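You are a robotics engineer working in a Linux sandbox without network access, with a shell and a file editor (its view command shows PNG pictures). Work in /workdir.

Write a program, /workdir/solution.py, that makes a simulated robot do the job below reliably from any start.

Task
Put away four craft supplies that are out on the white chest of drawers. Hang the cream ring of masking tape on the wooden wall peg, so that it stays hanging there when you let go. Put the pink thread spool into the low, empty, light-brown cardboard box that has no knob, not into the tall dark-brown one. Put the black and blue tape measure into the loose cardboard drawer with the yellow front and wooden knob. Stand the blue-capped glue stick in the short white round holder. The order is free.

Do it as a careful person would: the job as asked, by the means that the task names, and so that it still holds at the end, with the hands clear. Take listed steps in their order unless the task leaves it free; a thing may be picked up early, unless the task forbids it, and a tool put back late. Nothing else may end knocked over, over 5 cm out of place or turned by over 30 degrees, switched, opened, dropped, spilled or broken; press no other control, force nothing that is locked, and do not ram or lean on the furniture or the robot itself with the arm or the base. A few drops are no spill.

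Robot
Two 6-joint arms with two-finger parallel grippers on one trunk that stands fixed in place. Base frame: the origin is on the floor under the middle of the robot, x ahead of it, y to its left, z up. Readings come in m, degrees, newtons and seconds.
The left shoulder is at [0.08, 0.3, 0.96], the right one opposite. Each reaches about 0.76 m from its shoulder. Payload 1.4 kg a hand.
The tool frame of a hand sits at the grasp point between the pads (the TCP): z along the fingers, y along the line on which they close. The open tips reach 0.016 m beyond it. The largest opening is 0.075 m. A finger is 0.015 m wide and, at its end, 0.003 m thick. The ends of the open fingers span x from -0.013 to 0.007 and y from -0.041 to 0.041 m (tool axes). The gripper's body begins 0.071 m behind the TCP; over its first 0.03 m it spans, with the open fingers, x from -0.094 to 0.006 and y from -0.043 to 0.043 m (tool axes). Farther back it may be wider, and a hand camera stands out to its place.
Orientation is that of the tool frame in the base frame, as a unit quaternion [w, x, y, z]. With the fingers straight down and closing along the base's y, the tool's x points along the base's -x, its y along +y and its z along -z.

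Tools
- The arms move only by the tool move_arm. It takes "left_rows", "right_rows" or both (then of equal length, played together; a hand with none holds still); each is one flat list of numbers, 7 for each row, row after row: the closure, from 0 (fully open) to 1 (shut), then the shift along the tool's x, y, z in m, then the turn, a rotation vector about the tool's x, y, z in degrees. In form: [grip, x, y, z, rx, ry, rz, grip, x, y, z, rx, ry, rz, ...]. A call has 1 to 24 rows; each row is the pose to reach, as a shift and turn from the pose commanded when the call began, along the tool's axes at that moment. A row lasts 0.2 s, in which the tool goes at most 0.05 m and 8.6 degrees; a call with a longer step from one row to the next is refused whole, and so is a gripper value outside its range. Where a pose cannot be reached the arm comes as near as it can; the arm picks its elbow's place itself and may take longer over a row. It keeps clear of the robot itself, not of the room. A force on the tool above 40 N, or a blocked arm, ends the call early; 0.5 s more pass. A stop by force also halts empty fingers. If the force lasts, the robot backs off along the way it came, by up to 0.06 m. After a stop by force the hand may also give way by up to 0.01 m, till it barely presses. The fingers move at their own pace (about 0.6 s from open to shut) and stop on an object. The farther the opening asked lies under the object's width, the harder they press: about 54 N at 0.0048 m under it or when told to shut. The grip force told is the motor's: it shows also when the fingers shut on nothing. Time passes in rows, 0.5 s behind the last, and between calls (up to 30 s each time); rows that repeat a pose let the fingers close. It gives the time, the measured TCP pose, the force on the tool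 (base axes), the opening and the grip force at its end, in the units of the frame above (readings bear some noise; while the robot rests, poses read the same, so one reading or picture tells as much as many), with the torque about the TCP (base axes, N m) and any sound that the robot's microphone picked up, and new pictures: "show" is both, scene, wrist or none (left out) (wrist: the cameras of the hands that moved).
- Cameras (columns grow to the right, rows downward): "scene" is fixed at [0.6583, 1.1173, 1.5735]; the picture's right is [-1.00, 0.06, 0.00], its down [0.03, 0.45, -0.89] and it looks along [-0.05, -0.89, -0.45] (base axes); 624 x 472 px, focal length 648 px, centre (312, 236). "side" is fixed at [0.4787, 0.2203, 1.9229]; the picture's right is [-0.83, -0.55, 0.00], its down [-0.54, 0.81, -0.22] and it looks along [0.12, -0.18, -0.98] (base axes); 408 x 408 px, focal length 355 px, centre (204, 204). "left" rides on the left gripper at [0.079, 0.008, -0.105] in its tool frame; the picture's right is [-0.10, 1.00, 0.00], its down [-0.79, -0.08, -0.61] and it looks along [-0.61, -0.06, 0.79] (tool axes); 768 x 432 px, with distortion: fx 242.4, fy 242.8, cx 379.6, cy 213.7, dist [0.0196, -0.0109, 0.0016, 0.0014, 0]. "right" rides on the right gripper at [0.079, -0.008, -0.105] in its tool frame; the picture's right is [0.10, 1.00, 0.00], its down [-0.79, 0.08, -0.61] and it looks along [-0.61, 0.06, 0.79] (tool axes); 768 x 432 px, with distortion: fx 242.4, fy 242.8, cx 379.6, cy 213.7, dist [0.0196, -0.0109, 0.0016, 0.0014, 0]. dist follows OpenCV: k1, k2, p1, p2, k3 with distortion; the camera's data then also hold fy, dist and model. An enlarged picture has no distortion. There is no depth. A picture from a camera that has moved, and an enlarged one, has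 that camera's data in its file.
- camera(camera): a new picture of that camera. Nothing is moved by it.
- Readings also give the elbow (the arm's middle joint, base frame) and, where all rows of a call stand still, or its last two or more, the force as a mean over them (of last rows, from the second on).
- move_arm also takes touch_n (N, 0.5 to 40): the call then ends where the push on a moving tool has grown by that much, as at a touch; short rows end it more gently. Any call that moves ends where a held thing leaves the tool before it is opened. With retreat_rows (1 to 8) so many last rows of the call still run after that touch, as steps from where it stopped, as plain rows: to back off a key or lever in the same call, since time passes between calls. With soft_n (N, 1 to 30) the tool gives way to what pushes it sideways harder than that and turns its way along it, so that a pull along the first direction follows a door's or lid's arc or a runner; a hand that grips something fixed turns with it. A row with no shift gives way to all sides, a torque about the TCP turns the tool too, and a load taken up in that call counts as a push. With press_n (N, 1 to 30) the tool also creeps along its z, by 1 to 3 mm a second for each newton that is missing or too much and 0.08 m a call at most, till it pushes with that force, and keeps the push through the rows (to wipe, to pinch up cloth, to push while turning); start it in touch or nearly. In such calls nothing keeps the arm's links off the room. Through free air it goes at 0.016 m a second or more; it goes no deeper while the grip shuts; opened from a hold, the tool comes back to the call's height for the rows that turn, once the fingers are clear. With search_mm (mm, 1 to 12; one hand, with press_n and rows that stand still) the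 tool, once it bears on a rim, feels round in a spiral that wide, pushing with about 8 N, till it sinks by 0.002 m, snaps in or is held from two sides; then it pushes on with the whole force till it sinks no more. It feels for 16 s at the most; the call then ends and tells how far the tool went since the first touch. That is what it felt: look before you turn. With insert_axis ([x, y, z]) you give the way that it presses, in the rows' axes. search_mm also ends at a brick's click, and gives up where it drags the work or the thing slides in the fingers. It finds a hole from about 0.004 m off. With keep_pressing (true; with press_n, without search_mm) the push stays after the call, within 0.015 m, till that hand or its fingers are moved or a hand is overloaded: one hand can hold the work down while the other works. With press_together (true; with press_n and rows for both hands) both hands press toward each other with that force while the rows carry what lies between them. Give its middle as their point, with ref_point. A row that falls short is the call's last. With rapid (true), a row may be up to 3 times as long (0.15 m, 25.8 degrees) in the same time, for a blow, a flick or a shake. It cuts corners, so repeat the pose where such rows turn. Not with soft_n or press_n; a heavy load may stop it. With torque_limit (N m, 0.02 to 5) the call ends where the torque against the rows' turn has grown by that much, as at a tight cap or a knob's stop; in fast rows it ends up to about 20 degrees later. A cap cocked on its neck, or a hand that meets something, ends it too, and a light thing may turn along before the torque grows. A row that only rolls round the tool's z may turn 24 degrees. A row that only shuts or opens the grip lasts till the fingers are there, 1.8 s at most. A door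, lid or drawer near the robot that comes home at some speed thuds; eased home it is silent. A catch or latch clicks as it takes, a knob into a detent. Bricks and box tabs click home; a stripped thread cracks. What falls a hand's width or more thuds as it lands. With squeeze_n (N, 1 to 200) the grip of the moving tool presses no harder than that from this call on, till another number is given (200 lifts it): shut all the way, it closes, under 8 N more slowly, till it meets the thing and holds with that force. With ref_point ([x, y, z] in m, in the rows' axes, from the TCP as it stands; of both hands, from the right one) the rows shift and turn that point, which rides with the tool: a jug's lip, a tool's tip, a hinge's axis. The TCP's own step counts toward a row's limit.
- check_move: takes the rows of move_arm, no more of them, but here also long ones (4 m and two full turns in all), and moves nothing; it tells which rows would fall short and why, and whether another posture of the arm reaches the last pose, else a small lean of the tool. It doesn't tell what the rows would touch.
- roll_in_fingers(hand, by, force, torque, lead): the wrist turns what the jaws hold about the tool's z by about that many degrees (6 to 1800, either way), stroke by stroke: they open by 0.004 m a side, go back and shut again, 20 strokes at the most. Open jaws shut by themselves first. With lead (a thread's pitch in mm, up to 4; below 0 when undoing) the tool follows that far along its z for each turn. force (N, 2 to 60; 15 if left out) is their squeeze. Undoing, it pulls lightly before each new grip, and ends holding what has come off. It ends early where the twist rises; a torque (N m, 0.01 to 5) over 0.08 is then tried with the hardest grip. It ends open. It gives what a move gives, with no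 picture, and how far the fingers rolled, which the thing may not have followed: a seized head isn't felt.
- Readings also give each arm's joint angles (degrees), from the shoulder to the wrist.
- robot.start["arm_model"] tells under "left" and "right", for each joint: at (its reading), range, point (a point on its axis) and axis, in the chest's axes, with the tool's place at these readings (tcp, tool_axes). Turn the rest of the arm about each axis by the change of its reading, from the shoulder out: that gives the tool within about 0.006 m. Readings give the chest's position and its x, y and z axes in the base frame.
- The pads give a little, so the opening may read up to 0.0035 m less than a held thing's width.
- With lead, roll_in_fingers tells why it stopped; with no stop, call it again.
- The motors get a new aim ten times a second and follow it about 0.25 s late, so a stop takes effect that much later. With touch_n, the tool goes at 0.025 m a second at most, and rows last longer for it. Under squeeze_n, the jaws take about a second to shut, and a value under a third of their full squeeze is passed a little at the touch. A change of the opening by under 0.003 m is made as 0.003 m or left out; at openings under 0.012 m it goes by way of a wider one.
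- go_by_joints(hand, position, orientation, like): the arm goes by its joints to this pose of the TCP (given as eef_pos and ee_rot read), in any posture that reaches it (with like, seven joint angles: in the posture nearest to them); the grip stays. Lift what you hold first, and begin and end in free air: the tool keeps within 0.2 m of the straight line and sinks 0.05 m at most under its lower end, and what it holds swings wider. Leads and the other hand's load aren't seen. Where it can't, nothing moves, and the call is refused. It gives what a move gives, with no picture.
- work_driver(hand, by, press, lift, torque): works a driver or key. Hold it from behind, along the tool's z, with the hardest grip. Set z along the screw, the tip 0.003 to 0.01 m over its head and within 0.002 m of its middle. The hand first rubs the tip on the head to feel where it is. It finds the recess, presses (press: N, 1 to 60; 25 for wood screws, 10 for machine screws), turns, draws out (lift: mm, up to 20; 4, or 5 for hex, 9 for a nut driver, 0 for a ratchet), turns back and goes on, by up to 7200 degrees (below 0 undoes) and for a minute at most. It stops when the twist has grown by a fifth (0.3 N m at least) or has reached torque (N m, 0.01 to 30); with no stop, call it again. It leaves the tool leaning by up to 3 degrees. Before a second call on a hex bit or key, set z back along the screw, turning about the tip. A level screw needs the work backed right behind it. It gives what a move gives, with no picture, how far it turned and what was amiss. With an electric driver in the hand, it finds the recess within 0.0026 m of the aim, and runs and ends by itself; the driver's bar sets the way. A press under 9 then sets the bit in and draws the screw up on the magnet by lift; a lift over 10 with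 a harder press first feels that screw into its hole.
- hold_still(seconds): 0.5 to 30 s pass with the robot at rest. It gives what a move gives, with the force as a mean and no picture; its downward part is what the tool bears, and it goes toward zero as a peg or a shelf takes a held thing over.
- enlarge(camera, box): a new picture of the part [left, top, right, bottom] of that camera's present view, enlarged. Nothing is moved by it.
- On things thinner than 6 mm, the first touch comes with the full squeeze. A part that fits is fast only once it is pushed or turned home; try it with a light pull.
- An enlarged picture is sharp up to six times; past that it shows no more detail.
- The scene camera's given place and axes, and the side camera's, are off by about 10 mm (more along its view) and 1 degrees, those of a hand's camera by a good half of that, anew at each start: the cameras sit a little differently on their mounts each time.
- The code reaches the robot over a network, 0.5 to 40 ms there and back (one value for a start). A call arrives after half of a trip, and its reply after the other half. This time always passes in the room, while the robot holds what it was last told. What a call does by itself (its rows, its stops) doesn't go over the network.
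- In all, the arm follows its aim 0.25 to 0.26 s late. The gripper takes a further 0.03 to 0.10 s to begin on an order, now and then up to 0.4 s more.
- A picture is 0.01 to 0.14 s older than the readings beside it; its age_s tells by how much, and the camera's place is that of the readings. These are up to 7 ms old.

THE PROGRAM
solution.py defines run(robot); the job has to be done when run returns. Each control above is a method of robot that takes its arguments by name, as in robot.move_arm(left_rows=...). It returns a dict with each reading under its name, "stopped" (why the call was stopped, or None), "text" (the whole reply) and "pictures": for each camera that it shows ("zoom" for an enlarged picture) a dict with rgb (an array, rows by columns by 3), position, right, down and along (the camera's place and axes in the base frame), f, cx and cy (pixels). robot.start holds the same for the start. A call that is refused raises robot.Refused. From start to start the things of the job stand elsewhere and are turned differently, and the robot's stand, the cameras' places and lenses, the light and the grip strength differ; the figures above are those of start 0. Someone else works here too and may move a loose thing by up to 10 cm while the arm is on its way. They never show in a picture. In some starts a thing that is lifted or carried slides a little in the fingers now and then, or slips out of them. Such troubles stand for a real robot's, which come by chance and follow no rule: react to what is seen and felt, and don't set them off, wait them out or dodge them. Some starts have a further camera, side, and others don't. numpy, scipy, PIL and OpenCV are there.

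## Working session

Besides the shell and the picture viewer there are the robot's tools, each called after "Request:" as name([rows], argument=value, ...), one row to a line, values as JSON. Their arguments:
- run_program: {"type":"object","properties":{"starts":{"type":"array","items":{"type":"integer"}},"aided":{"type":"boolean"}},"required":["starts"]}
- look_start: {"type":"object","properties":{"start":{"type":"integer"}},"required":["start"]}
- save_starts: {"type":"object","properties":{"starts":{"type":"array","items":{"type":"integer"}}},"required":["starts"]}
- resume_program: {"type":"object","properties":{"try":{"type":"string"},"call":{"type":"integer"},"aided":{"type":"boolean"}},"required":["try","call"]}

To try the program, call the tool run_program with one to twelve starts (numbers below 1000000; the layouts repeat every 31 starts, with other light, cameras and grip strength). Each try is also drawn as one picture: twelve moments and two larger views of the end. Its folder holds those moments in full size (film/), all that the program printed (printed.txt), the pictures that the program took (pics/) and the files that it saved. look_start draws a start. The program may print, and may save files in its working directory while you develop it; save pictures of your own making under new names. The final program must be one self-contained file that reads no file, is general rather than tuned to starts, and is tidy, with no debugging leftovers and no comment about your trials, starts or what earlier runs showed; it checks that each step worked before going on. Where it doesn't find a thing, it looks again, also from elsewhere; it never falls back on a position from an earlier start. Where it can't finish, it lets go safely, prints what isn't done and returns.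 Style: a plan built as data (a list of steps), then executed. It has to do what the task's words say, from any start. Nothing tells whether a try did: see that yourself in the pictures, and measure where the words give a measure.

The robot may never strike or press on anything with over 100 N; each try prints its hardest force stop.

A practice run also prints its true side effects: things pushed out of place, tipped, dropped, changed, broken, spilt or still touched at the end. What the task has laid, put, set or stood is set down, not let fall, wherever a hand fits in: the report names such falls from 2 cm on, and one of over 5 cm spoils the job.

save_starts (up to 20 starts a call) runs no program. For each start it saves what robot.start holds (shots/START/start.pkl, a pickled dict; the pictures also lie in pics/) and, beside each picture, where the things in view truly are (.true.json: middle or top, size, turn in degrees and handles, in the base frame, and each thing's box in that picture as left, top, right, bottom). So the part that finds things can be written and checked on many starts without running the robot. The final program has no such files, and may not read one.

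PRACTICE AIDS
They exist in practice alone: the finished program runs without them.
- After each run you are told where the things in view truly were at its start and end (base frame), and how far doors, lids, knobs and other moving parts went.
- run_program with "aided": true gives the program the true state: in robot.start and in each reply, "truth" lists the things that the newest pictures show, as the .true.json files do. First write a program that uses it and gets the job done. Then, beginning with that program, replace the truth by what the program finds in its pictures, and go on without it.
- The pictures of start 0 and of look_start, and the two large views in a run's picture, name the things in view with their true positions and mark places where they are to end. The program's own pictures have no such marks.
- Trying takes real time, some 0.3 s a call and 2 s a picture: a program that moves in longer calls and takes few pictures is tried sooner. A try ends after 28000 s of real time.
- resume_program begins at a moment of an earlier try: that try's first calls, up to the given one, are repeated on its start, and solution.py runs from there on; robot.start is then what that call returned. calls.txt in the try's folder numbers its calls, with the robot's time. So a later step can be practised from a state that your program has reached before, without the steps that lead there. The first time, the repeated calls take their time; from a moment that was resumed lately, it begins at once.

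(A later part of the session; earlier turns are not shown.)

Request:
run_program(starts=[249,251,256,269,270,279,280,301,206,207,208,209], aided=true)

```text
start 249: the program ran to its end; ended at 309 s after 144 calls; force stops 0; side effects: none; picture: runs/014_start249/film.png
truly, at the start (base frame, m): masking tape middle [0.53, 0.21, 0.852], turned -90.0 degrees; wall peg top [0.742, 0.355, 1.121], turned -90.0 degrees; thread spool middle [0.582, -0.058, 0.86], turned 112.0 degrees; brown cardboard box middle [0.621, -0.155, 0.865], turned -104.0 degrees; tape measure middle [0.407, 0.227, 0.873], turned -145.0 degrees; unfitted cardboard drawer middle [0.38, 0.108, 0.867], turned 101.0 degrees; glue stick middle [0.446, 0.026, 0.888], turned 78.0 degrees; short cardboard holder top [0.43, -0.11, 0.843], turned -90.0 degrees; sticky label middle [0.4, -0.36, 0.841], turned -90.0 degrees; label backing card middle [0.4, -0.36, 0.84], turned -90.0 degrees; index card middle [0.4, -0.23, 0.84], turned -88.0 degrees; rubber stamp middle [0.53, -0.22, 0.879], turned -90.0 degrees; ink pad middle [0.58, -0.34, 0.848], turned -90.0 degrees; cardboard offcut middle [0.399, -0.468, 0.846], turned -88.0 degrees; cardboard offcut middle [0.441, -0.47, 0.846], turned -93.0 degrees; short cardboard holder middle [0.43, -0.11, 0.887], turned -90.0 degrees
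truly, at the end (base frame, m): masking tape middle [0.747, 0.356, 1.082], turned -91.0 degrees; wall peg top [0.742, 0.355, 1.121], turned -90.0 degrees; thread spool middle [0.629, -0.156, 0.864], turned 125.0 degrees; brown cardboard box middle [0.622, -0.155, 0.865], turned -104.0 degrees; tape measure middle [0.373, 0.106, 0.877], turned -168.0 degrees; unfitted cardboard drawer middle [0.38, 0.108, 0.867], turned 101.0 degrees; glue stick middle [0.434, -0.102, 0.892], turned 78.0 degrees; short cardboard holder top [0.43, -0.11, 0.843], turned -90.0 degrees; sticky label middle [0.4, -0.36, 0.841], turned -90.0 degrees; label backing card middle [0.4, -0.36, 0.84], turned -90.0 degrees; index card middle [0.4, -0.23, 0.84], turned -88.0 degrees; cardboard offcut middle [0.399, -0.468, 0.846], turned -88.0 degrees; press screw handle middle [0.46, 0.539, 0.998], turned to 0.0 degrees (shut 0.0, open 2520.0); short cardboard holder middle [0.43, -0.11, 0.887], turned -90.0 degrees; cardboard offcut middle [0.441, -0.47, 0.846], turned -93.0 degrees; cardboard offcut middle [0.398, -0.51, 0.846], turned -94.0 degrees
truly, parts that move: press screw handle turns from 0 (shut) to 2520 (open) degrees: 0 at the start, 0 to 0 on the way, 0 at the end; press platen slides from 0 (shut) to 56 (open) mm: 0 at the start, 0 to 0 on the way, 0 at the end; top left craft chest drawer slides from 0 (shut) to 373 (open) mm: 0 at the start, 0 to 0 on the way, 0 at the end
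Done: put the tape measure into the drawer.
Done: stand the glue stick in the holder.
Done: put the thread spool into the box.
Done: hang the masking tape on the peg.

start 251: the program ran to its end; ended at 309 s after 146 calls; force stops 0; side effects: none; picture: runs/014_start251/film.png
truly, at the start (base frame, m): masking tape middle [0.58, 0.11, 0.852], turned -90.0 degrees; wall peg top [0.792, 0.255, 1.121], turned -90.0 degrees; thread spool middle [0.663, -0.061, 0.86], turned -121.0 degrees; brown cardboard box middle [0.571, -0.054, 0.865], turned 94.0 degrees; tape measure middle [0.453, 0.127, 0.873], turned -59.0 degrees; unfitted cardboard drawer middle [0.431, 0.02, 0.867], turned -99.0 degrees; glue stick middle [0.399, -0.212, 0.888], turned -74.0 degrees; short cardboard holder top [0.48, -0.21, 0.843], turned -90.0 degrees; index card middle [0.45, -0.33, 0.84], turned -88.0 degrees; short cardboard holder middle [0.48, -0.21, 0.887], turned -90.0 degrees; press platen middle [0.51, 0.46, 0.848], slid to 0.0 (shut 0.0, open 0.056); press screw handle middle [0.51, 0.439, 0.998], turned to 0.0 degrees (shut 0.0, open 2520.0); sticky label middle [0.45, -0.46, 0.841], turned -90.0 degrees; label backing card middle [0.45, -0.46, 0.84], turned -90.0 degrees; pencil middle [0.22, 0.368, 0.764], turned -4.0 degrees; pencilled card middle [0.25, 0.455, 0.761], turned -4.0 degrees
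truly, at the end (base frame, m): masking tape middle [0.797, 0.255, 1.082], turned -87.0 degrees; wall peg top [0.792, 0.255, 1.121], turned -90.0 degrees; thread spool middle [0.583, -0.051, 0.864], turned -134.0 degrees; brown cardboard box middle [0.57, -0.054, 0.865], turned 95.0 degrees; tape measure middle [0.444, 0.017, 0.877], turned -14.0 degrees; unfitted cardboard drawer middle [0.431, 0.02, 0.867], turned -99.0 degrees; glue stick middle [0.48, -0.208, 0.892], turned -74.0 degrees; short cardboard holder top [0.48, -0.21, 0.843], turned -90.0 degrees; press screw handle middle [0.51, 0.439, 0.998], turned to 0.0 degrees (shut 0.0, open 2520.0); index card middle [0.45, -0.33, 0.84], turned -88.0 degrees; short cardboard holder middle [0.48, -0.21, 0.887], turned -90.0 degrees; pencil middle [0.22, 0.368, 0.764], turned -4.0 degrees; sticky label middle [0.45, -0.46, 0.841], turned -90.0 degrees; label backing card middle [0.45, -0.46, 0.84], turned -90.0 degrees; pencilled card middle [0.25, 0.455, 0.761], turned -4.0 degrees; press platen middle [0.51, 0.46, 0.848], slid to 0.0 (shut 0.0, open 0.056)
truly, parts that move: press platen slides from 0 (shut) to 56 (open) mm: 0 at the start, 0 to 0 on the way, 0 at the end; press screw handle turns from 0 (shut) to 2520 (open) degrees: 0 at the start, 0 to 0 on the way, 0 at the end; red cardboard drawer slides from 0 (shut) to 82 (open) mm: 0 at the start, 0 to 0 on the way, 0 at the end; brown cardboard drawer slides from 0 (shut) to 82 (open) mm: 0 at the start, 0 to 0 on the way, 0 at the end; top left craft chest drawer slides from 0 (shut) to 373 (open) mm: 0 at the start, 0 to 0 on the way, 0 at the end
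Done: put the tape measure into the drawer.
Done: stand the glue stick in the holder.
Done: put the thread spool into the box.
Done: hang the masking tape on the peg.

start 256: the program ran to its end; ended at 301 s after 145 calls; force stops 0; side effects: none; picture: runs/014_start256/film.png
truly, at the start (base frame, m): masking tape middle [0.53, 0.16, 0.852], turned -90.0 degrees; wall peg top [0.742, 0.305, 1.121], turned -90.0 degrees; thread spool middle [0.47, -0.02, 0.86], turned -90.0 degrees; brown cardboard box middle [0.57, -0.12, 0.865], turned -90.0 degrees; tape measure middle [0.39, 0.179, 0.873], turned 0.0 degrees; unfitted cardboard drawer middle [0.392, 0.07, 0.867], turned -90.0 degrees; glue stick middle [0.37, -0.07, 0.888], turned -90.0 degrees; short cardboard holder top [0.43, -0.16, 0.843], turned -90.0 degrees; index card middle [0.4, -0.28, 0.84], turned -88.0 degrees; sticky label middle [0.4, -0.41, 0.841], turned -90.0 degrees; label backing card middle [0.4, -0.41, 0.84], turned -90.0 degrees; rubber stamp middle [0.53, -0.27, 0.879], turned -90.0 degrees; short cardboard holder middle [0.43, -0.16, 0.887], turned -90.0 degrees; ink pad middle [0.58, -0.39, 0.848], turned -90.0 degrees; press platen middle [0.46, 0.51, 0.848], slid to 0.0 (shut 0.0, open 0.056); press screw handle middle [0.46, 0.489, 0.998], turned to 0.0 degrees (shut 0.0, open 2520.0)
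truly, at the end (base frame, m): masking tape middle [0.749, 0.306, 1.081], turned -86.0 degrees; wall peg top [0.742, 0.305, 1.121], turned -90.0 degrees; thread spool middle [0.58, -0.122, 0.864], turned -116.0 degrees; brown cardboard box middle [0.57, -0.12, 0.865], turned -90.0 degrees; tape measure middle [0.403, 0.069, 0.877], turned 1.0 degrees; unfitted cardboard drawer middle [0.392, 0.07, 0.867], turned -90.0 degrees; glue stick middle [0.433, -0.157, 0.892], turned -90.0 degrees; short cardboard holder top [0.43, -0.16, 0.843], turned -90.0 degrees; index card middle [0.4, -0.28, 0.84], turned -88.0 degrees; press screw handle middle [0.46, 0.489, 0.998], turned to 0.0 degrees (shut 0.0, open 2520.0); short cardboard holder middle [0.43, -0.16, 0.887], turned -90.0 degrees; sticky label middle [0.4, -0.41, 0.841], turned -90.0 degrees; label backing card middle [0.4, -0.41, 0.84], turned -90.0 degrees; rubber stamp middle [0.53, -0.27, 0.879], turned -90.0 degrees; cardboard offcut middle [0.399, -0.518, 0.846], turned -88.0 degrees; press platen middle [0.46, 0.51, 0.848], slid to 0.0 (shut 0.0, open 0.056)
truly, parts that move: press platen slides from 0 (shut) to 56 (open) mm: 0 at the start, 0 to 0 on the way, 0 at the end; press screw handle turns from 0 (shut) to 2520 (open) degrees: 0 at the start, 0 to 0 on the way, 0 at the end; top right craft chest drawer slides from 0 (shut) to 373 (open) mm: 0 at the start, 0 to 0 on the way, 0 at the end; top left craft chest drawer slides from 0 (shut) to 373 (open) mm: 0 at the start, 0 to 0 on the way, 0 at the end; second left craft chest drawer slides from 0 (shut) to 373 (open) mm: 0 at the start, 0 to 0 on the way, 0 at the end
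Done: put the tape measure into the drawer.
Done: stand the glue stick in the holder.
Done: put the thread spool into the box.
Done: hang the masking tape on the peg.

start 269: the program ran to its end; ended at 301 s after 144 calls; force stops 0; side effects: none; picture: runs/014_start269/film.png
truly, at the start (base frame, m): masking tape middle [0.53, 0.16, 0.852], turned -90.0 degrees; wall peg top [0.742, 0.305, 1.121], turned -90.0 degrees; thread spool middle [0.47, -0.02, 0.86], turned -90.0 degrees; brown cardboard box middle [0.57, -0.12, 0.865], turned -90.0 degrees; tape measure middle [0.39, 0.179, 0.873], turned 0.0 degrees; unfitted cardboard drawer middle [0.392, 0.07, 0.867], turned -90.0 degrees; glue stick middle [0.37, -0.07, 0.888], turned -90.0 degrees; short cardboard holder top [0.43, -0.16, 0.843], turned -90.0 degrees; index card middle [0.4, -0.28, 0.84], turned -88.0 degrees; sticky label middle [0.4, -0.41, 0.841], turned -90.0 degrees; label backing card middle [0.4, -0.41, 0.84], turned -90.0 degrees; rubber stamp middle [0.53, -0.27, 0.879], turned -90.0 degrees; short cardboard holder middle [0.43, -0.16, 0.887], turned -90.0 degrees; ink pad middle [0.58, -0.39, 0.848], turned -90.0 degrees; press platen middle [0.46, 0.51, 0.848], slid to 0.0 (shut 0.0, open 0.056); press screw handle middle [0.46, 0.489, 0.998], turned to 0.0 degrees (shut 0.0, open 2520.0)
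truly, at the end (base frame, m): masking tape middle [0.747, 0.304, 1.082], turned -77.0 degrees; wall peg top [0.742, 0.305, 1.121], turned -90.0 degrees; thread spool middle [0.574, -0.12, 0.864], turned -112.0 degrees; brown cardboard box middle [0.57, -0.12, 0.865], turned -90.0 degrees; tape measure middle [0.408, 0.07, 0.877], turned -1.0 degrees; unfitted cardboard drawer middle [0.393, 0.07, 0.867], turned -90.0 degrees; glue stick middle [0.431, -0.154, 0.892], turned -91.0 degrees; short cardboard holder top [0.43, -0.16, 0.843], turned -90.0 degrees; index card middle [0.4, -0.28, 0.84], turned -88.0 degrees; press screw handle middle [0.46, 0.489, 0.998], turned to 0.0 degrees (shut 0.0, open 2520.0); short cardboard holder middle [0.43, -0.16, 0.887], turned -90.0 degrees; sticky label middle [0.4, -0.41, 0.841], turned -90.0 degrees; label backing card middle [0.4, -0.41, 0.84], turned -90.0 degrees; rubber stamp middle [0.53, -0.27, 0.879], turned -90.0 degrees; cardboard offcut middle [0.399, -0.518, 0.846], turned -88.0 degrees; press platen middle [0.46, 0.51, 0.848], slid to 0.0 (shut 0.0, open 0.056)
truly, parts that move: press platen slides from 0 (shut) to 56 (open) mm: 0 at the start, 0 to 0 on the way, 0 at the end; press screw handle turns from 0 (shut) to 2520 (open) degrees: 0 at the start, 0 to 0 on the way, 0 at the end; top right craft chest drawer slides from 0 (shut) to 373 (open) mm: 0 at the start, 0 to 0 on the way, 0 at the end; top left craft chest drawer slides from 0 (shut) to 373 (open) mm: 0 at the start, 0 to 0 on the way, 0 at the end; second left craft chest drawer slides from 0 (shut) to 373 (open) mm: 0 at the start, 0 to 0 on the way, 0 at the end
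Setback: the peg is not where it was.
Done: put the tape measure into the drawer.
Done: stand the glue stick in the holder.
Done: put the thread spool into the box.
Done: hang the masking tape on the peg.

start 270: the program ran to its end; ended at 307 s after 146 calls; force stops 0; side effects: none; picture: runs/014_start270/film.png
truly, at the start (base frame, m): masking tape middle [0.575, 0.083, 0.852], turned 14.0 degrees; wall peg top [0.792, 0.255, 1.121], turned -90.0 degrees; thread spool middle [0.555, -0.09, 0.86], turned -172.0 degrees; brown cardboard box middle [0.64, -0.215, 0.865], turned -100.0 degrees; tape measure middle [0.423, 0.104, 0.873], turned 2.0 degrees; unfitted cardboard drawer middle [0.446, 0.011, 0.867], turned -179.0 degrees; glue stick middle [0.5, -0.088, 0.888], turned 61.0 degrees; short cardboard holder top [0.48, -0.21, 0.843], turned -90.0 degrees; index card middle [0.45, -0.33, 0.84], turned -88.0 degrees; short cardboard holder middle [0.48, -0.21, 0.887], turned -90.0 degrees; press platen middle [0.51, 0.46, 0.848], slid to 0.0 (shut 0.0, open 0.056); press screw handle middle [0.51, 0.439, 0.998], turned to 0.0 degrees (shut 0.0, open 2520.0); sticky label middle [0.45, -0.46, 0.841], turned -90.0 degrees; label backing card middle [0.45, -0.46, 0.84], turned -90.0 degrees; pencil middle [0.22, 0.368, 0.764], turned -4.0 degrees; pencilled card middle [0.25, 0.455, 0.761], turned -4.0 degrees
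truly, at the end (base frame, m): masking tape middle [0.795, 0.255, 1.082], turned 84.0 degrees; wall peg top [0.792, 0.255, 1.121], turned -90.0 degrees; thread spool middle [0.647, -0.211, 0.864], turned -154.0 degrees; brown cardboard box middle [0.631, -0.215, 0.865], turned -98.0 degrees; tape measure middle [0.449, 0.008, 0.877], turned 88.0 degrees; unfitted cardboard drawer middle [0.446, 0.011, 0.867], turned -179.0 degrees; glue stick middle [0.485, -0.208, 0.892], turned 61.0 degrees; short cardboard holder top [0.48, -0.21, 0.843], turned -90.0 degrees; press screw handle middle [0.51, 0.439, 0.998], turned to 0.0 degrees (shut 0.0, open 2520.0); index card middle [0.45, -0.33, 0.84], turned -88.0 degrees; short cardboard holder middle [0.48, -0.21, 0.887], turned -90.0 degrees; pencil middle [0.22, 0.368, 0.764], turned -4.0 degrees; sticky label middle [0.45, -0.46, 0.841], turned -90.0 degrees; label backing card middle [0.45, -0.46, 0.84], turned -90.0 degrees; pencilled card middle [0.25, 0.455, 0.761], turned -4.0 degrees; press platen middle [0.51, 0.46, 0.848], slid to 0.0 (shut 0.0, open 0.056)
truly, parts that move: press platen slides from 0 (shut) to 56 (open) mm: 0 at the start, 0 to 0 on the way, 0 at the end; press screw handle turns from 0 (shut) to 2520 (open) degrees: 0 at the start, 0 to 0 on the way, 0 at the end; red cardboard drawer slides from 0 (shut) to 82 (open) mm: 0 at the start, 0 to 0 on the way, 0 at the end; brown cardboard drawer slides from 0 (shut) to 82 (open) mm: 0 at the start, 0 to 0 on the way, 0 at the end; top left craft chest drawer slides from 0 (shut) to 373 (open) mm: 0 at the start, 0 to 0 on the way, 0 at the end
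Done: put the tape measure into the drawer.
Done: stand the glue stick in the holder.
Done: put the thread spool into the box.
Done: hang the masking tape on the peg.

start 279: the program ran to its end; ended at 404 s after 200 calls; force stops 0; side effects: none; picture: runs/014_start279/film.png
truly, at the start (base frame, m): masking tape middle [0.63, 0.16, 0.852], turned -90.0 degrees; wall peg top [0.842, 0.305, 1.121], turned -90.0 degrees; thread spool middle [0.57, -0.02, 0.86], turned -90.0 degrees; brown cardboard box middle [0.67, -0.12, 0.865], turned -90.0 degrees; tape measure middle [0.49, 0.179, 0.873], turned 0.0 degrees; unfitted cardboard drawer middle [0.492, 0.07, 0.867], turned -90.0 degrees; glue stick middle [0.47, -0.07, 0.888], turned -90.0 degrees; short cardboard holder top [0.53, -0.16, 0.843], turned -90.0 degrees; index card middle [0.5, -0.28, 0.84], turned -88.0 degrees; sticky label middle [0.5, -0.41, 0.841], turned -90.0 degrees; label backing card middle [0.5, -0.41, 0.84], turned -90.0 degrees; short cardboard holder middle [0.53, -0.16, 0.887], turned -90.0 degrees; pencil middle [0.27, 0.418, 0.764], turned -4.0 degrees; rubber stamp middle [0.63, -0.27, 0.879], turned -90.0 degrees; pencilled card middle [0.3, 0.505, 0.761], turned -4.0 degrees; press platen middle [0.56, 0.51, 0.848], slid to 0.0 (shut 0.0, open 0.056)
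truly, at the end (base frame, m): masking tape middle [0.834, 0.305, 1.084], turned -89.0 degrees; wall peg top [0.842, 0.305, 1.121], turned -90.0 degrees; thread spool middle [0.684, -0.122, 0.864], turned -164.0 degrees; brown cardboard box middle [0.669, -0.121, 0.865], turned -90.0 degrees; tape measure middle [0.505, 0.069, 0.877], turned -2.0 degrees; unfitted cardboard drawer middle [0.492, 0.07, 0.867], turned -90.0 degrees; glue stick middle [0.537, -0.154, 0.892], turned -90.0 degrees; short cardboard holder top [0.53, -0.16, 0.843], turned -90.0 degrees; index card middle [0.5, -0.28, 0.84], turned -88.0 degrees; pencil middle [0.27, 0.418, 0.764], turned -4.0 degrees; sticky label middle [0.5, -0.41, 0.841], turned -90.0 degrees; label backing card middle [0.5, -0.41, 0.84], turned -90.0 degrees; press screw handle middle [0.56, 0.489, 0.998], turned to 0.0 degrees (shut 0.0, open 2520.0); short cardboard holder middle [0.53, -0.16, 0.887], turned -90.0 degrees; pencilled card middle [0.3, 0.505, 0.761], turned -4.0 degrees; eraser middle [0.195, 0.515, 0.766], turned -80.0 degrees
truly, parts that move: press platen slides from 0 (shut) to 56 (open) mm: 0 at the start, 0 to 0 on the way, 0 at the end; press screw handle turns from 0 (shut) to 2520 (open) degrees: 0 at the start, 0 to 0 on the way, 0 at the end; top right craft chest drawer slides from 0 (shut) to 373 (open) mm: 0 at the start, 0 to 0 on the way, 0 at the end; red cardboard drawer slides from 0 (shut) to 82 (open) mm: 0 at the start, 0 to 0 on the way, 0 at the end; top left craft chest drawer slides from 0 (shut) to 373 (open) mm: 0 at the start, 0 to 0 on the way, 0 at the end; second left craft chest drawer slides from 0 (shut) to 373 (open) mm: 0 at the start, 0 to 0 on the way, 0 at the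 end
Setback: the peg is not where it was.
Done: put the tape measure into the drawer.
Done: stand the glue stick in the holder.
Done: put the thread spool into the box.
Done: hang the masking tape on the peg.

start 280: the program ran to its end; ended at 314 s after 155 calls; force stops 0; side effects: none; picture: runs/014_start280/film.png
truly, at the start (base frame, m): masking tape middle [0.53, 0.21, 0.852], turned -90.0 degrees; wall peg top [0.742, 0.355, 1.121], turned -90.0 degrees; thread spool middle [0.582, -0.058, 0.86], turned 112.0 degrees; brown cardboard box middle [0.621, -0.155, 0.865], turned -104.0 degrees; tape measure middle [0.407, 0.227, 0.873], turned -145.0 degrees; unfitted cardboard drawer middle [0.38, 0.108, 0.867], turned 101.0 degrees; glue stick middle [0.446, 0.026, 0.888], turned 78.0 degrees; short cardboard holder top [0.43, -0.11, 0.843], turned -90.0 degrees; sticky label middle [0.4, -0.36, 0.841], turned -90.0 degrees; label backing card middle [0.4, -0.36, 0.84], turned -90.0 degrees; index card middle [0.4, -0.23, 0.84], turned -88.0 degrees; rubber stamp middle [0.53, -0.22, 0.879], turned -90.0 degrees; cardboard offcut middle [0.399, -0.468, 0.846], turned -88.0 degrees; ink pad middle [0.58, -0.34, 0.848], turned -90.0 degrees; cardboard offcut middle [0.441, -0.47, 0.846], turned -93.0 degrees; short cardboard holder middle [0.43, -0.11, 0.887], turned -90.0 degrees
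truly, at the end (base frame, m): masking tape middle [0.746, 0.354, 1.082], turned -88.0 degrees; wall peg top [0.742, 0.355, 1.121], turned -90.0 degrees; thread spool middle [0.637, -0.153, 0.864], turned 122.0 degrees; brown cardboard box middle [0.621, -0.155, 0.865], turned -104.0 degrees; tape measure middle [0.375, 0.105, 0.877], turned -169.0 degrees; unfitted cardboard drawer middle [0.38, 0.108, 0.867], turned 101.0 degrees; glue stick middle [0.436, -0.102, 0.892], turned 79.0 degrees; short cardboard holder top [0.43, -0.11, 0.843], turned -90.0 degrees; sticky label middle [0.4, -0.36, 0.841], turned -90.0 degrees; label backing card middle [0.4, -0.36, 0.84], turned -90.0 degrees; index card middle [0.4, -0.23, 0.84], turned -88.0 degrees; press screw handle middle [0.46, 0.539, 0.998], turned to 0.0 degrees (shut 0.0, open 2520.0); short cardboard holder middle [0.43, -0.11, 0.887], turned -90.0 degrees; cardboard offcut middle [0.399, -0.468, 0.846], turned -88.0 degrees; cardboard offcut middle [0.441, -0.47, 0.846], turned -93.0 degrees; rubber stamp middle [0.53, -0.22, 0.879], turned -90.0 degrees
truly, parts that move: press screw handle turns from 0 (shut) to 2520 (open) degrees: 0 at the start, 0 to 0 on the way, 0 at the end; press platen slides from 0 (shut) to 56 (open) mm: 0 at the start, 0 to 0 on the way, 0 at the end; top left craft chest drawer slides from 0 (shut) to 373 (open) mm: 0 at the start, 0 to 0 on the way, 0 at the end
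Done: put the tape measure into the drawer.
Done: stand the glue stick in the holder.
Done: put the thread spool into the box.
Done: hang the masking tape on the peg.

start 301: the program ran to its end; ended at 340 s after 156 calls; force stops 0; side effects: none; picture: runs/014_start301/film.png
truly, at the start (base frame, m): masking tape middle [0.575, 0.083, 0.852], turned 14.0 degrees; wall peg top [0.792, 0.255, 1.121], turned -90.0 degrees; thread spool middle [0.555, -0.09, 0.86], turned -172.0 degrees; brown cardboard box middle [0.64, -0.215, 0.865], turned -100.0 degrees; tape measure middle [0.423, 0.104, 0.873], turned 2.0 degrees; unfitted cardboard drawer middle [0.446, 0.011, 0.867], turned -179.0 degrees; glue stick middle [0.5, -0.088, 0.888], turned 61.0 degrees; short cardboard holder top [0.48, -0.21, 0.843], turned -90.0 degrees; index card middle [0.45, -0.33, 0.84], turned -88.0 degrees; short cardboard holder middle [0.48, -0.21, 0.887], turned -90.0 degrees; press platen middle [0.51, 0.46, 0.848], slid to 0.0 (shut 0.0, open 0.056); press screw handle middle [0.51, 0.439, 0.998], turned to 0.0 degrees (shut 0.0, open 2520.0); sticky label middle [0.45, -0.46, 0.841], turned -90.0 degrees; label backing card middle [0.45, -0.46, 0.84], turned -90.0 degrees; pencil middle [0.22, 0.368, 0.764], turned -4.0 degrees; pencilled card middle [0.25, 0.455, 0.761], turned -4.0 degrees
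truly, at the end (base frame, m): masking tape middle [0.795, 0.256, 1.082], turned -55.0 degrees; wall peg top [0.792, 0.255, 1.121], turned -90.0 degrees; thread spool middle [0.648, -0.228, 0.864], turned 150.0 degrees; brown cardboard box middle [0.639, -0.215, 0.865], turned -100.0 degrees; tape measure middle [0.448, 0.001, 0.877], turned -85.0 degrees; unfitted cardboard drawer middle [0.446, 0.011, 0.867], turned -179.0 degrees; glue stick middle [0.484, -0.204, 0.892], turned 61.0 degrees; short cardboard holder top [0.48, -0.21, 0.843], turned -90.0 degrees; press screw handle middle [0.51, 0.439, 0.998], turned to 0.0 degrees (shut 0.0, open 2520.0); index card middle [0.45, -0.33, 0.84], turned -88.0 degrees; short cardboard holder middle [0.48, -0.21, 0.887], turned -90.0 degrees; pencil middle [0.22, 0.368, 0.764], turned -4.0 degrees; sticky label middle [0.45, -0.46, 0.841], turned -90.0 degrees; label backing card middle [0.45, -0.46, 0.84], turned -90.0 degrees; pencilled card middle [0.25, 0.455, 0.761], turned -4.0 degrees; press platen middle [0.51, 0.46, 0.848], slid to 0.0 (shut 0.0, open 0.056)
truly, parts that move: press platen slides from 0 (shut) to 56 (open) mm: 0 at the start, 0 to 0 on the way, 0 at the end; press screw handle turns from 0 (shut) to 2520 (open) degrees: 0 at the start, 0 to 0 on the way, 0 at the end; red cardboard drawer slides from 0 (shut) to 82 (open) mm: 0 at the start, 0 to 0 on the way, 0 at the end; brown cardboard drawer slides from 0 (shut) to 82 (open) mm: 0 at the start, 0 to 0 on the way, 0 at the end; top left craft chest drawer slides from 0 (shut) to 373 (open) mm: 0 at the start, 0 to 0 on the way, 0 at the end; second left craft chest drawer slides from 0 (shut) to 373 (open) mm: 0 at the start, 0 to 0 on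 the way, 0 at the end
Setback: the peg is not where it was.
Done: put the tape measure into the drawer.
Done: stand the glue stick in the holder.
Done: put the thread spool into the box.
Done: hang the masking tape on the peg.

start 206: the program ran to its end; ended at 335 s after 153 calls; force stops 0; side effects: none; picture: runs/014_start206/film.png
truly, at the start (base frame, m): masking tape middle [0.58, 0.11, 0.852], turned -90.0 degrees; wall peg top [0.792, 0.255, 1.121], turned -90.0 degrees; thread spool middle [0.52, -0.07, 0.86], turned -90.0 degrees; brown cardboard box middle [0.62, -0.17, 0.865], turned -90.0 degrees; tape measure middle [0.44, 0.129, 0.873], turned 0.0 degrees; unfitted cardboard drawer middle [0.442, 0.02, 0.867], turned -90.0 degrees; glue stick middle [0.42, -0.12, 0.888], turned -90.0 degrees; short cardboard holder top [0.48, -0.21, 0.843], turned -90.0 degrees; index card middle [0.45, -0.33, 0.84], turned -88.0 degrees; short cardboard holder middle [0.48, -0.21, 0.887], turned -90.0 degrees; press platen middle [0.51, 0.46, 0.848], slid to 0.0 (shut 0.0, open 0.056); press screw handle middle [0.51, 0.439, 0.998], turned to 0.0 degrees (shut 0.0, open 2520.0); sticky label middle [0.45, -0.46, 0.841], turned -90.0 degrees; label backing card middle [0.45, -0.46, 0.84], turned -90.0 degrees; pencil middle [0.22, 0.368, 0.764], turned -4.0 degrees; pencilled card middle [0.25, 0.455, 0.761], turned -4.0 degrees
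truly, at the end (base frame, m): masking tape middle [0.797, 0.254, 1.081], turned -86.0 degrees; wall peg top [0.792, 0.255, 1.121], turned -90.0 degrees; thread spool middle [0.625, -0.17, 0.864], turned -126.0 degrees; brown cardboard box middle [0.619, -0.17, 0.865], turned -90.0 degrees; tape measure middle [0.453, 0.019, 0.877], turned 1.0 degrees; unfitted cardboard drawer middle [0.442, 0.02, 0.867], turned -90.0 degrees; glue stick middle [0.481, -0.21, 0.892], turned -103.0 degrees; short cardboard holder top [0.48, -0.21, 0.843], turned -90.0 degrees; press screw handle middle [0.51, 0.439, 0.998], turned to 0.0 degrees (shut 0.0, open 2520.0); index card middle [0.45, -0.33, 0.84], turned -88.0 degrees; short cardboard holder middle [0.48, -0.21, 0.887], turned -90.0 degrees; sticky label middle [0.45, -0.46, 0.841], turned -90.0 degrees; label backing card middle [0.45, -0.46, 0.84], turned -90.0 degrees; pencil middle [0.22, 0.368, 0.764], turned -4.0 degrees; pencilled card middle [0.25, 0.455, 0.761], turned -4.0 degrees; rubber stamp middle [0.58, -0.32, 0.879], turned -90.0 degrees
truly, parts that move: press platen slides from 0 (shut) to 56 (open) mm: 0 at the start, 0 to 0 on the way, 0 at the end; press screw handle turns from 0 (shut) to 2520 (open) degrees: 0 at the start, 0 to 0 on the way, 0 at the end; red cardboard drawer slides from 0 (shut) to 82 (open) mm: 0 at the start, 0 to 0 on the way, 0 at the end; brown cardboard drawer slides from 0 (shut) to 82 (open) mm: 0 at the start, 0 to 0 on the way, 0 at the end; top left craft chest drawer slides from 0 (shut) to 373 (open) mm: 0 at the start, 0 to 0 on the way, 0 at the end; second left craft chest drawer slides from 0 (shut) to 373 (open) mm: 0 at the start, 0 to 0 on the way, 0 at the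 end
Done: put the tape measure into the drawer.
Done: stand the glue stick in the holder.
Done: put the thread spool into the box.
Done: hang the masking tape on the peg.

start 207: the program ran to its end; ended at 311 s after 156 calls; force stops 0; side effects: none; picture: runs/014_start207/film.png
truly, at the start (base frame, m): masking tape middle [0.53, 0.16, 0.852], turned -90.0 degrees; wall peg top [0.742, 0.305, 1.121], turned -90.0 degrees; thread spool middle [0.47, -0.02, 0.86], turned -90.0 degrees; brown cardboard box middle [0.57, -0.12, 0.865], turned -90.0 degrees; tape measure middle [0.39, 0.179, 0.873], turned 0.0 degrees; unfitted cardboard drawer middle [0.392, 0.07, 0.867], turned -90.0 degrees; glue stick middle [0.37, -0.07, 0.888], turned -90.0 degrees; short cardboard holder top [0.43, -0.16, 0.843], turned -90.0 degrees; index card middle [0.4, -0.28, 0.84], turned -88.0 degrees; sticky label middle [0.4, -0.41, 0.841], turned -90.0 degrees; label backing card middle [0.4, -0.41, 0.84], turned -90.0 degrees; rubber stamp middle [0.53, -0.27, 0.879], turned -90.0 degrees; short cardboard holder middle [0.43, -0.16, 0.887], turned -90.0 degrees; ink pad middle [0.58, -0.39, 0.848], turned -90.0 degrees; press platen middle [0.46, 0.51, 0.848], slid to 0.0 (shut 0.0, open 0.056); press screw handle middle [0.46, 0.489, 0.998], turned to 0.0 degrees (shut 0.0, open 2520.0)
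truly, at the end (base frame, m): masking tape middle [0.751, 0.304, 1.082], turned -75.0 degrees; wall peg top [0.742, 0.305, 1.121], turned -90.0 degrees; thread spool middle [0.575, -0.121, 0.864], turned -127.0 degrees; brown cardboard box middle [0.57, -0.12, 0.865], turned -90.0 degrees; tape measure middle [0.405, 0.07, 0.877], turned -2.0 degrees; unfitted cardboard drawer middle [0.392, 0.07, 0.867], turned -90.0 degrees; glue stick middle [0.432, -0.156, 0.892], turned -90.0 degrees; short cardboard holder top [0.43, -0.16, 0.843], turned -90.0 degrees; index card middle [0.4, -0.28, 0.84], turned -88.0 degrees; press screw handle middle [0.46, 0.489, 0.998], turned to 0.0 degrees (shut 0.0, open 2520.0); short cardboard holder middle [0.43, -0.16, 0.887], turned -90.0 degrees; sticky label middle [0.4, -0.41, 0.841], turned -90.0 degrees; label backing card middle [0.4, -0.41, 0.84], turned -90.0 degrees; rubber stamp middle [0.53, -0.27, 0.879], turned -90.0 degrees; cardboard offcut middle [0.399, -0.518, 0.846], turned -88.0 degrees; pencil middle [0.17, 0.418, 0.764], turned -4.0 degrees
truly, parts that move: press platen slides from 0 (shut) to 56 (open) mm: 0 at the start, 0 to 0 on the way, 0 at the end; press screw handle turns from 0 (shut) to 2520 (open) degrees: 0 at the start, 0 to 0 on the way, 0 at the end; top right craft chest drawer slides from 0 (shut) to 373 (open) mm: 0 at the start, 0 to 0 on the way, 0 at the end; red cardboard drawer slides from 0 (shut) to 82 (open) mm: 0 at the start, 0 to 0 on the way, 0 at the end; top left craft chest drawer slides from 0 (shut) to 373 (open) mm: 0 at the start, 0 to 0 on the way, 0 at the end; second left craft chest drawer slides from 0 (shut) to 373 (open) mm: 0 at the start, 0 to 0 on the way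, 0 at the end
Done: put the tape measure into the drawer.
Done: stand the glue stick in the holder.
Done: put the thread spool into the box.
Done: hang the masking tape on the peg.

start 208: the program ran to its end; ended at 320 s after 158 calls; force stops 0; side effects: none; picture: runs/014_start208/film.png
truly, at the start (base frame, m): masking tape middle [0.575, 0.083, 0.852], turned 14.0 degrees; wall peg top [0.792, 0.255, 1.121], turned -90.0 degrees; thread spool middle [0.555, -0.09, 0.86], turned -172.0 degrees; brown cardboard box middle [0.64, -0.215, 0.865], turned -100.0 degrees; tape measure middle [0.423, 0.104, 0.873], turned 2.0 degrees; unfitted cardboard drawer middle [0.446, 0.011, 0.867], turned -179.0 degrees; glue stick middle [0.5, -0.088, 0.888], turned 61.0 degrees; short cardboard holder top [0.48, -0.21, 0.843], turned -90.0 degrees; index card middle [0.45, -0.33, 0.84], turned -88.0 degrees; short cardboard holder middle [0.48, -0.21, 0.887], turned -90.0 degrees; press platen middle [0.51, 0.46, 0.848], slid to 0.0 (shut 0.0, open 0.056); press screw handle middle [0.51, 0.439, 0.998], turned to 0.0 degrees (shut 0.0, open 2520.0); sticky label middle [0.45, -0.46, 0.841], turned -90.0 degrees; label backing card middle [0.45, -0.46, 0.84], turned -90.0 degrees; pencil middle [0.22, 0.368, 0.764], turned -4.0 degrees; pencilled card middle [0.25, 0.455, 0.761], turned -4.0 degrees
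truly, at the end (base frame, m): masking tape middle [0.794, 0.256, 1.082], turned 83.0 degrees; wall peg top [0.792, 0.255, 1.121], turned -90.0 degrees; thread spool middle [0.649, -0.212, 0.864], turned -173.0 degrees; brown cardboard box middle [0.638, -0.214, 0.865], turned -99.0 degrees; tape measure middle [0.449, 0.001, 0.877], turned -84.0 degrees; unfitted cardboard drawer middle [0.446, 0.011, 0.867], turned -179.0 degrees; glue stick middle [0.484, -0.209, 0.892], turned 47.0 degrees; short cardboard holder top [0.48, -0.21, 0.843], turned -90.0 degrees; press screw handle middle [0.51, 0.439, 0.998], turned to 0.0 degrees (shut 0.0, open 2520.0); index card middle [0.45, -0.33, 0.84], turned -88.0 degrees; short cardboard holder middle [0.48, -0.21, 0.887], turned -90.0 degrees; pencil middle [0.22, 0.368, 0.764], turned -4.0 degrees; sticky label middle [0.45, -0.46, 0.841], turned -90.0 degrees; label backing card middle [0.45, -0.46, 0.84], turned -90.0 degrees; pencilled card middle [0.25, 0.455, 0.761], turned -4.0 degrees; press platen middle [0.51, 0.46, 0.848], slid to 0.0 (shut 0.0, open 0.056)
truly, parts that move: press platen slides from 0 (shut) to 56 (open) mm: 0 at the start, 0 to 0 on the way, 0 at the end; press screw handle turns from 0 (shut) to 2520 (open) degrees: 0 at the start, 0 to 0 on the way, 0 at the end; red cardboard drawer slides from 0 (shut) to 82 (open) mm: 0 at the start, 0 to 0 on the way, 0 at the end; brown cardboard drawer slides from 0 (shut) to 82 (open) mm: 0 at the start, 0 to 0 on the way, 0 at the end; top left craft chest drawer slides from 0 (shut) to 373 (open) mm: 0 at the start, 0 to 0 on the way, 0 at the end
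Setback: the peg is not where it was.
Done: put the tape measure into the drawer.
Done: stand the glue stick in the holder.
Done: put the thread spool into the box.
Done: hang the masking tape on the peg.

start 209: the program ran to its end; ended at 301 s after 147 calls; force stops 0; side effects: none; picture: runs/014_start209/film.png
truly, at the start (base frame, m): masking tape middle [0.58, 0.11, 0.852], turned -90.0 degrees; wall peg top [0.792, 0.255, 1.121], turned -90.0 degrees; thread spool middle [0.52, -0.07, 0.86], turned -90.0 degrees; brown cardboard box middle [0.62, -0.17, 0.865], turned -90.0 degrees; tape measure middle [0.44, 0.129, 0.873], turned 0.0 degrees; unfitted cardboard drawer middle [0.442, 0.02, 0.867], turned -90.0 degrees; glue stick middle [0.42, -0.12, 0.888], turned -90.0 degrees; short cardboard holder top [0.48, -0.21, 0.843], turned -90.0 degrees; index card middle [0.45, -0.33, 0.84], turned -88.0 degrees; short cardboard holder middle [0.48, -0.21, 0.887], turned -90.0 degrees; press platen middle [0.51, 0.46, 0.848], slid to 0.0 (shut 0.0, open 0.056); press screw handle middle [0.51, 0.439, 0.998], turned to 0.0 degrees (shut 0.0, open 2520.0); sticky label middle [0.45, -0.46, 0.841], turned -90.0 degrees; label backing card middle [0.45, -0.46, 0.84], turned -90.0 degrees; pencil middle [0.22, 0.368, 0.764], turned -4.0 degrees; pencilled card middle [0.25, 0.455, 0.761], turned -4.0 degrees
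truly, at the end (base frame, m): masking tape middle [0.797, 0.254, 1.081], turned -78.0 degrees; wall peg top [0.792, 0.255, 1.121], turned -90.0 degrees; thread spool middle [0.633, -0.177, 0.864], turned -134.0 degrees; brown cardboard box middle [0.623, -0.169, 0.865], turned -90.0 degrees; tape measure middle [0.454, 0.019, 0.877], turned -1.0 degrees; unfitted cardboard drawer middle [0.442, 0.02, 0.867], turned -90.0 degrees; glue stick middle [0.485, -0.205, 0.892], turned -130.0 degrees; short cardboard holder top [0.48, -0.21, 0.843], turned -90.0 degrees; press screw handle middle [0.51, 0.439, 0.998], turned to 0.0 degrees (shut 0.0, open 2520.0); index card middle [0.45, -0.33, 0.84], turned -88.0 degrees; short cardboard holder middle [0.48, -0.21, 0.887], turned -90.0 degrees; pencil middle [0.22, 0.368, 0.764], turned -4.0 degrees; sticky label middle [0.45, -0.46, 0.841], turned -90.0 degrees; label backing card middle [0.45, -0.46, 0.84], turned -90.0 degrees; pencilled card middle [0.25, 0.455, 0.761], turned -4.0 degrees; rubber stamp middle [0.58, -0.32, 0.879], turned -90.0 degrees
truly, parts that move: press platen slides from 0 (shut) to 56 (open) mm: 0 at the start, 0 to 0 on the way, 0 at the end; press screw handle turns from 0 (shut) to 2520 (open) degrees: 0 at the start, 0 to 0 on the way, 0 at the end; red cardboard drawer slides from 0 (shut) to 82 (open) mm: 0 at the start, 0 to 0 on the way, 0 at the end; brown cardboard drawer slides from 0 (shut) to 82 (open) mm: 0 at the start, 0 to 0 on the way, 0 at the end; top left craft chest drawer slides from 0 (shut) to 373 (open) mm: 0 at the start, 0 to 0 on the way, 0 at the end
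Done: put the tape measure into the drawer.
Done: stand the glue stick in the holder.
Done: put the thread spool into the box.
Done: hang the masking tape on the peg.
```

```bash
cd /workdir && grep -E "PLAN|SETBACK|  put " runs/014_start279/dev.txt | cut -c1-150 | tail -n +12; echo; awk '/PLAN spool/{f=1} /PLAN ring/{f=0} f' runs/014_start270/dev.txt | cut -c1-190 | tail -32
```

```text
[ 34] PLAN measure drawer left 0.7 [ 8.  0. 48.] pitch -21 gap 18 lean 0 [-0.2 -0.3  0.   0. ]
[ 41] PLAN measure drawer right 2.9 [-5.6  0.  48. ] pitch -67 gap 14 lean 0 [ 1.1 -0.5  0.   7.6]
[ 44]    put measure [-5.8 -0.1 19.3] tilt 159 ('left',)
[ 46] REPLAN measure drawer 0.7 lean 0 [-0.   0.   0.  25.4]
[ 50] SETBACK the peg is not where it was
[ 52] REPLAN measure drawer 0.7 lean 0 [  0.3  -0.1   0.  150.9]
[ 56]    put measure [  83.  -159.9   39.8] tilt 0 ()
[ 62] PLAN glue holder left 5.4 [ 0.  0. 87.] pitch -71 gap 17 lean 0 [  6.1  -5.3  12.1 165. ]
[ 68] PLAN glue holder right 3.3 [ 0.  0. 87.] pitch -42 gap 12 lean 0 [  6.4   0.7   0.  134.5]
[ 71]    put glue [22.4  0.2 33.1] tilt 138 ('right',)
[ 73] REPLAN glue holder 1.4 lean 0 [ 5.5  2.5  0.  16.5]
[ 77]    put glue [ 120.8 -384.2   51.6] tilt 2 ()
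[ 84] PLAN spool box left 65.8
[ 87] PLAN spool box right 14.1 [ 0.   0.  26.5] pitch -33 gap 15 lean 30 [  9.4 -10.8  17.4   0. ]
[ 89] PLAN spool box left 26.5 [ 0.   0.  27.3] pitch -39 gap 10 lean 29 [ 11.1  10.4  25.3 358.7]
[ 92] PLAN spool box right 17.5 [ 0.   0.  20.5] pitch -32 gap 18 lean 28 [ -1.1 -12.3  19.4 214.2]
[ 96] PLAN spool chest left 1.1 [ 0.   0.  23.3] pitch -50 gap 12 lean -57 [ 97.3 -60. ]
[102] PLAN spool chest right 0.1 [ 0.  0. 28.] pitch -38 gap 15 lean -16 [  60.  -278.8]
[104]    put spool [2.4 0.  9.8] tilt 142 ('right',)
[107] REPLAN spool chest 0.0 lean -6 [  69.6 -274.8]
[110]    put spool [  69.9 -274.9   19.9] tilt 0 ()
[118] PLAN spool box left 66.3
[121] PLAN spool box right 12.3 [ 0.   0.  24.6] pitch -40 gap 14 lean 13 [-11.9  -3.3  19.1 276.4]
[123] PLAN spool box left 26.5 [ 0.  0. 28.] pitch -45 gap 8 lean 24 [ 15.2  16.4  29.2 544.4]
[126] PLAN spool box right 11.9 [ 0.   0.  27.3] pitch -34 gap 14 lean 20 [ -3.7 -14.1  13.2 303.7]
[128]    put spool [ 0.1 -0.  13.9] tilt 145 ('right',)
[130] REPLAN spool box 7.7 lean 16 [ -2.1 -11.2  11.2 210.6]
[135]    put spool [ 263.2 -350.4   30.7] tilt 14 ()
[137]    put spool [ 269.9 -350.1   21.5] tilt 2 ()
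[144] PLAN ring peg left 2.6 [ 0.  47.  23.3] pitch -34 gap 18 lean 0 [54.]
[146]    put ring [  0.3 -47.1   8.3] tilt 147 ('left',)
[147] REPLAN ring peg 3.1 lean 7 [55.3]
[150]    put ring [406.4  75.4 247.5] tilt 77 ()

[ 95] LOOK #91 spo 0.8/0.22 box 0.3/0.30 peg 0.3/0.48
[ 95]    off [-0.3  1.9  0.4] [-0.1  0.1  0.1]
[ 95]   #92 r t212.6 6 rows to [0. 0. 0.] [0. 0. 0.] F [-1.  -0.3  1.8] w28.1 g22 
[ 95]    put spool [0.4 0.  8.8] tilt 139 ('right',)
[ 95]   #93 r t214.7 8 rows to [-51.2  -1.  -57.3] [-0.1 -0.2  0.2] F [ 1.8  2.1 -1.9] w28.1 g21 
[ 95]   #94 r t216.0 4 rows to [-12.6   0.8 -11.4] [-0.6 -1.7  0.4] F [ 0.9 -0.5 -2.2] w28.1 g22 
[ 95]    off [-0.6  0.4 -0.5] [ 0.   0.2 -0. ]
[ 96] LOOK #95 *spo 0.8/0.24(1 1 -1|0/0) rin 0.8/0.51 tum 0.7/0.49 box 0.6/0.41 peg 0.8/0.47
[ 97] REPLAN spool box 2.5 lean 1 [  5.9 -12.9   0.1 356.4]
[ 98] ROUTE right room 30
[ 98]   #96 r t221.8 12 rows to [ -67.1 -127.7   49.5] [-11.1   2.3 -11.7] F [-7.4 -0.2 -3.3] w28.1 g22 
[ 99] LOOK #97 *spo 0.8/0.29(0 2 -0|1/1) rin 0.4/0.50 tum 0.7/0.48 box 0.6/0.26 peg 1.0/0.47
[ 99]   #98 r t224.2 5 rows to [17.1 -1.6 19.3] [-0.1  1.8 -0.5] F [-0.2 -0.4  0.1] w28.1 g22 
[ 99]    off [-1.3  0.3  1.3] [0.  0.2 0.1]
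[100] LOOK #99 *spo 0.8/0.31(0 2 -1|2/2) rin 0.4/0.52 tum 0.7/0.50 box 0.6/0.27 peg 1.0/0.45
[100]   #100 r t226.7 5 rows to [12.2 -0.9 25.6] [ 0.1 -0.2 -0.1] F [-1.4  0.4  1. ] w28.1 g21 
[100]    off [ 0.5 -1.5  0.7] [0.1 0.2 0.1]
[101] LOOK #101 *spo 0.8/0.22(1 2 -0|2/2) tum 0.6/0.51 box 0.6/0.29 peg 1.0/0.45
[101]   #102 r t229.2 5 rows to [10.4  0.6 21. ] [ 0.2 -0.5 -0.1] F [-1.4 -0.3  0.4] w28.1 g22 
[101]    off [ 0.8 -1.4  0.3] [-0.1 -0.1  0.1]
[102] LOOK #103 *spo 0.4/0.19(1 2 0|2/2) tum 0.6/0.51 box 0.5/0.27 peg 0.8/0.44
[102]   #104 r t231.5 6 rows to [12.6  1.9 14.5] [-0.  -0.6 -0. ] F [ 1.3 -0.1  1.8] w28.1 g22 
[102]   #105 r t232.8 4 rows to [ 2.8  0.9 -0.2] [-0.   0.3  0.2] F [6.2 0.8 1.6] w28.1 g22 
[102]   #106 r t234.1 4 rows to [ 3.7  1.5 -1.8] [-0.2  1.1  0.2] F [-2.  -0.2  0.8] w28.1 g22 
[102]    off [3.7 1.2 1.4] [-0.1 -1.1  0.1]
[102]    put spool [ 289.6 -387.6   23.8] tilt 1 ()
[102]   #107 r t235.4 3 rows to [0. 0. 0.] [0. 0. 0.] F [-2.5 -0.2  0.9] w40.2 g0 
[102]   #108 r t237.6 8 rows to [-39.9   1.6 -67.4] [-0.1  0.1 -0.1] F [-0.3 -0.3 -2. ] w40.2 g0 
[102]   #109 r t239.1 5 rows to [-17.2  -1.5 -13.4] [ 0.2 -2.9 -0.6] F [ 0.4  0.9 -2.2] w40.2 g0 
[102]    off [0.2 1.5 0.1] [-0.   0.4  0.3]
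[103]    put box [ 261.6 -393.4   25. ] tilt 0 ()
[103] LOOK #110 spo 0.6/0.32(6 2 -4|2/0) rin 0.4/0.53 tum 0.7/0.48 tal 0.3/0.32 box 0.6/0.18 peg 1.0/0.46
```

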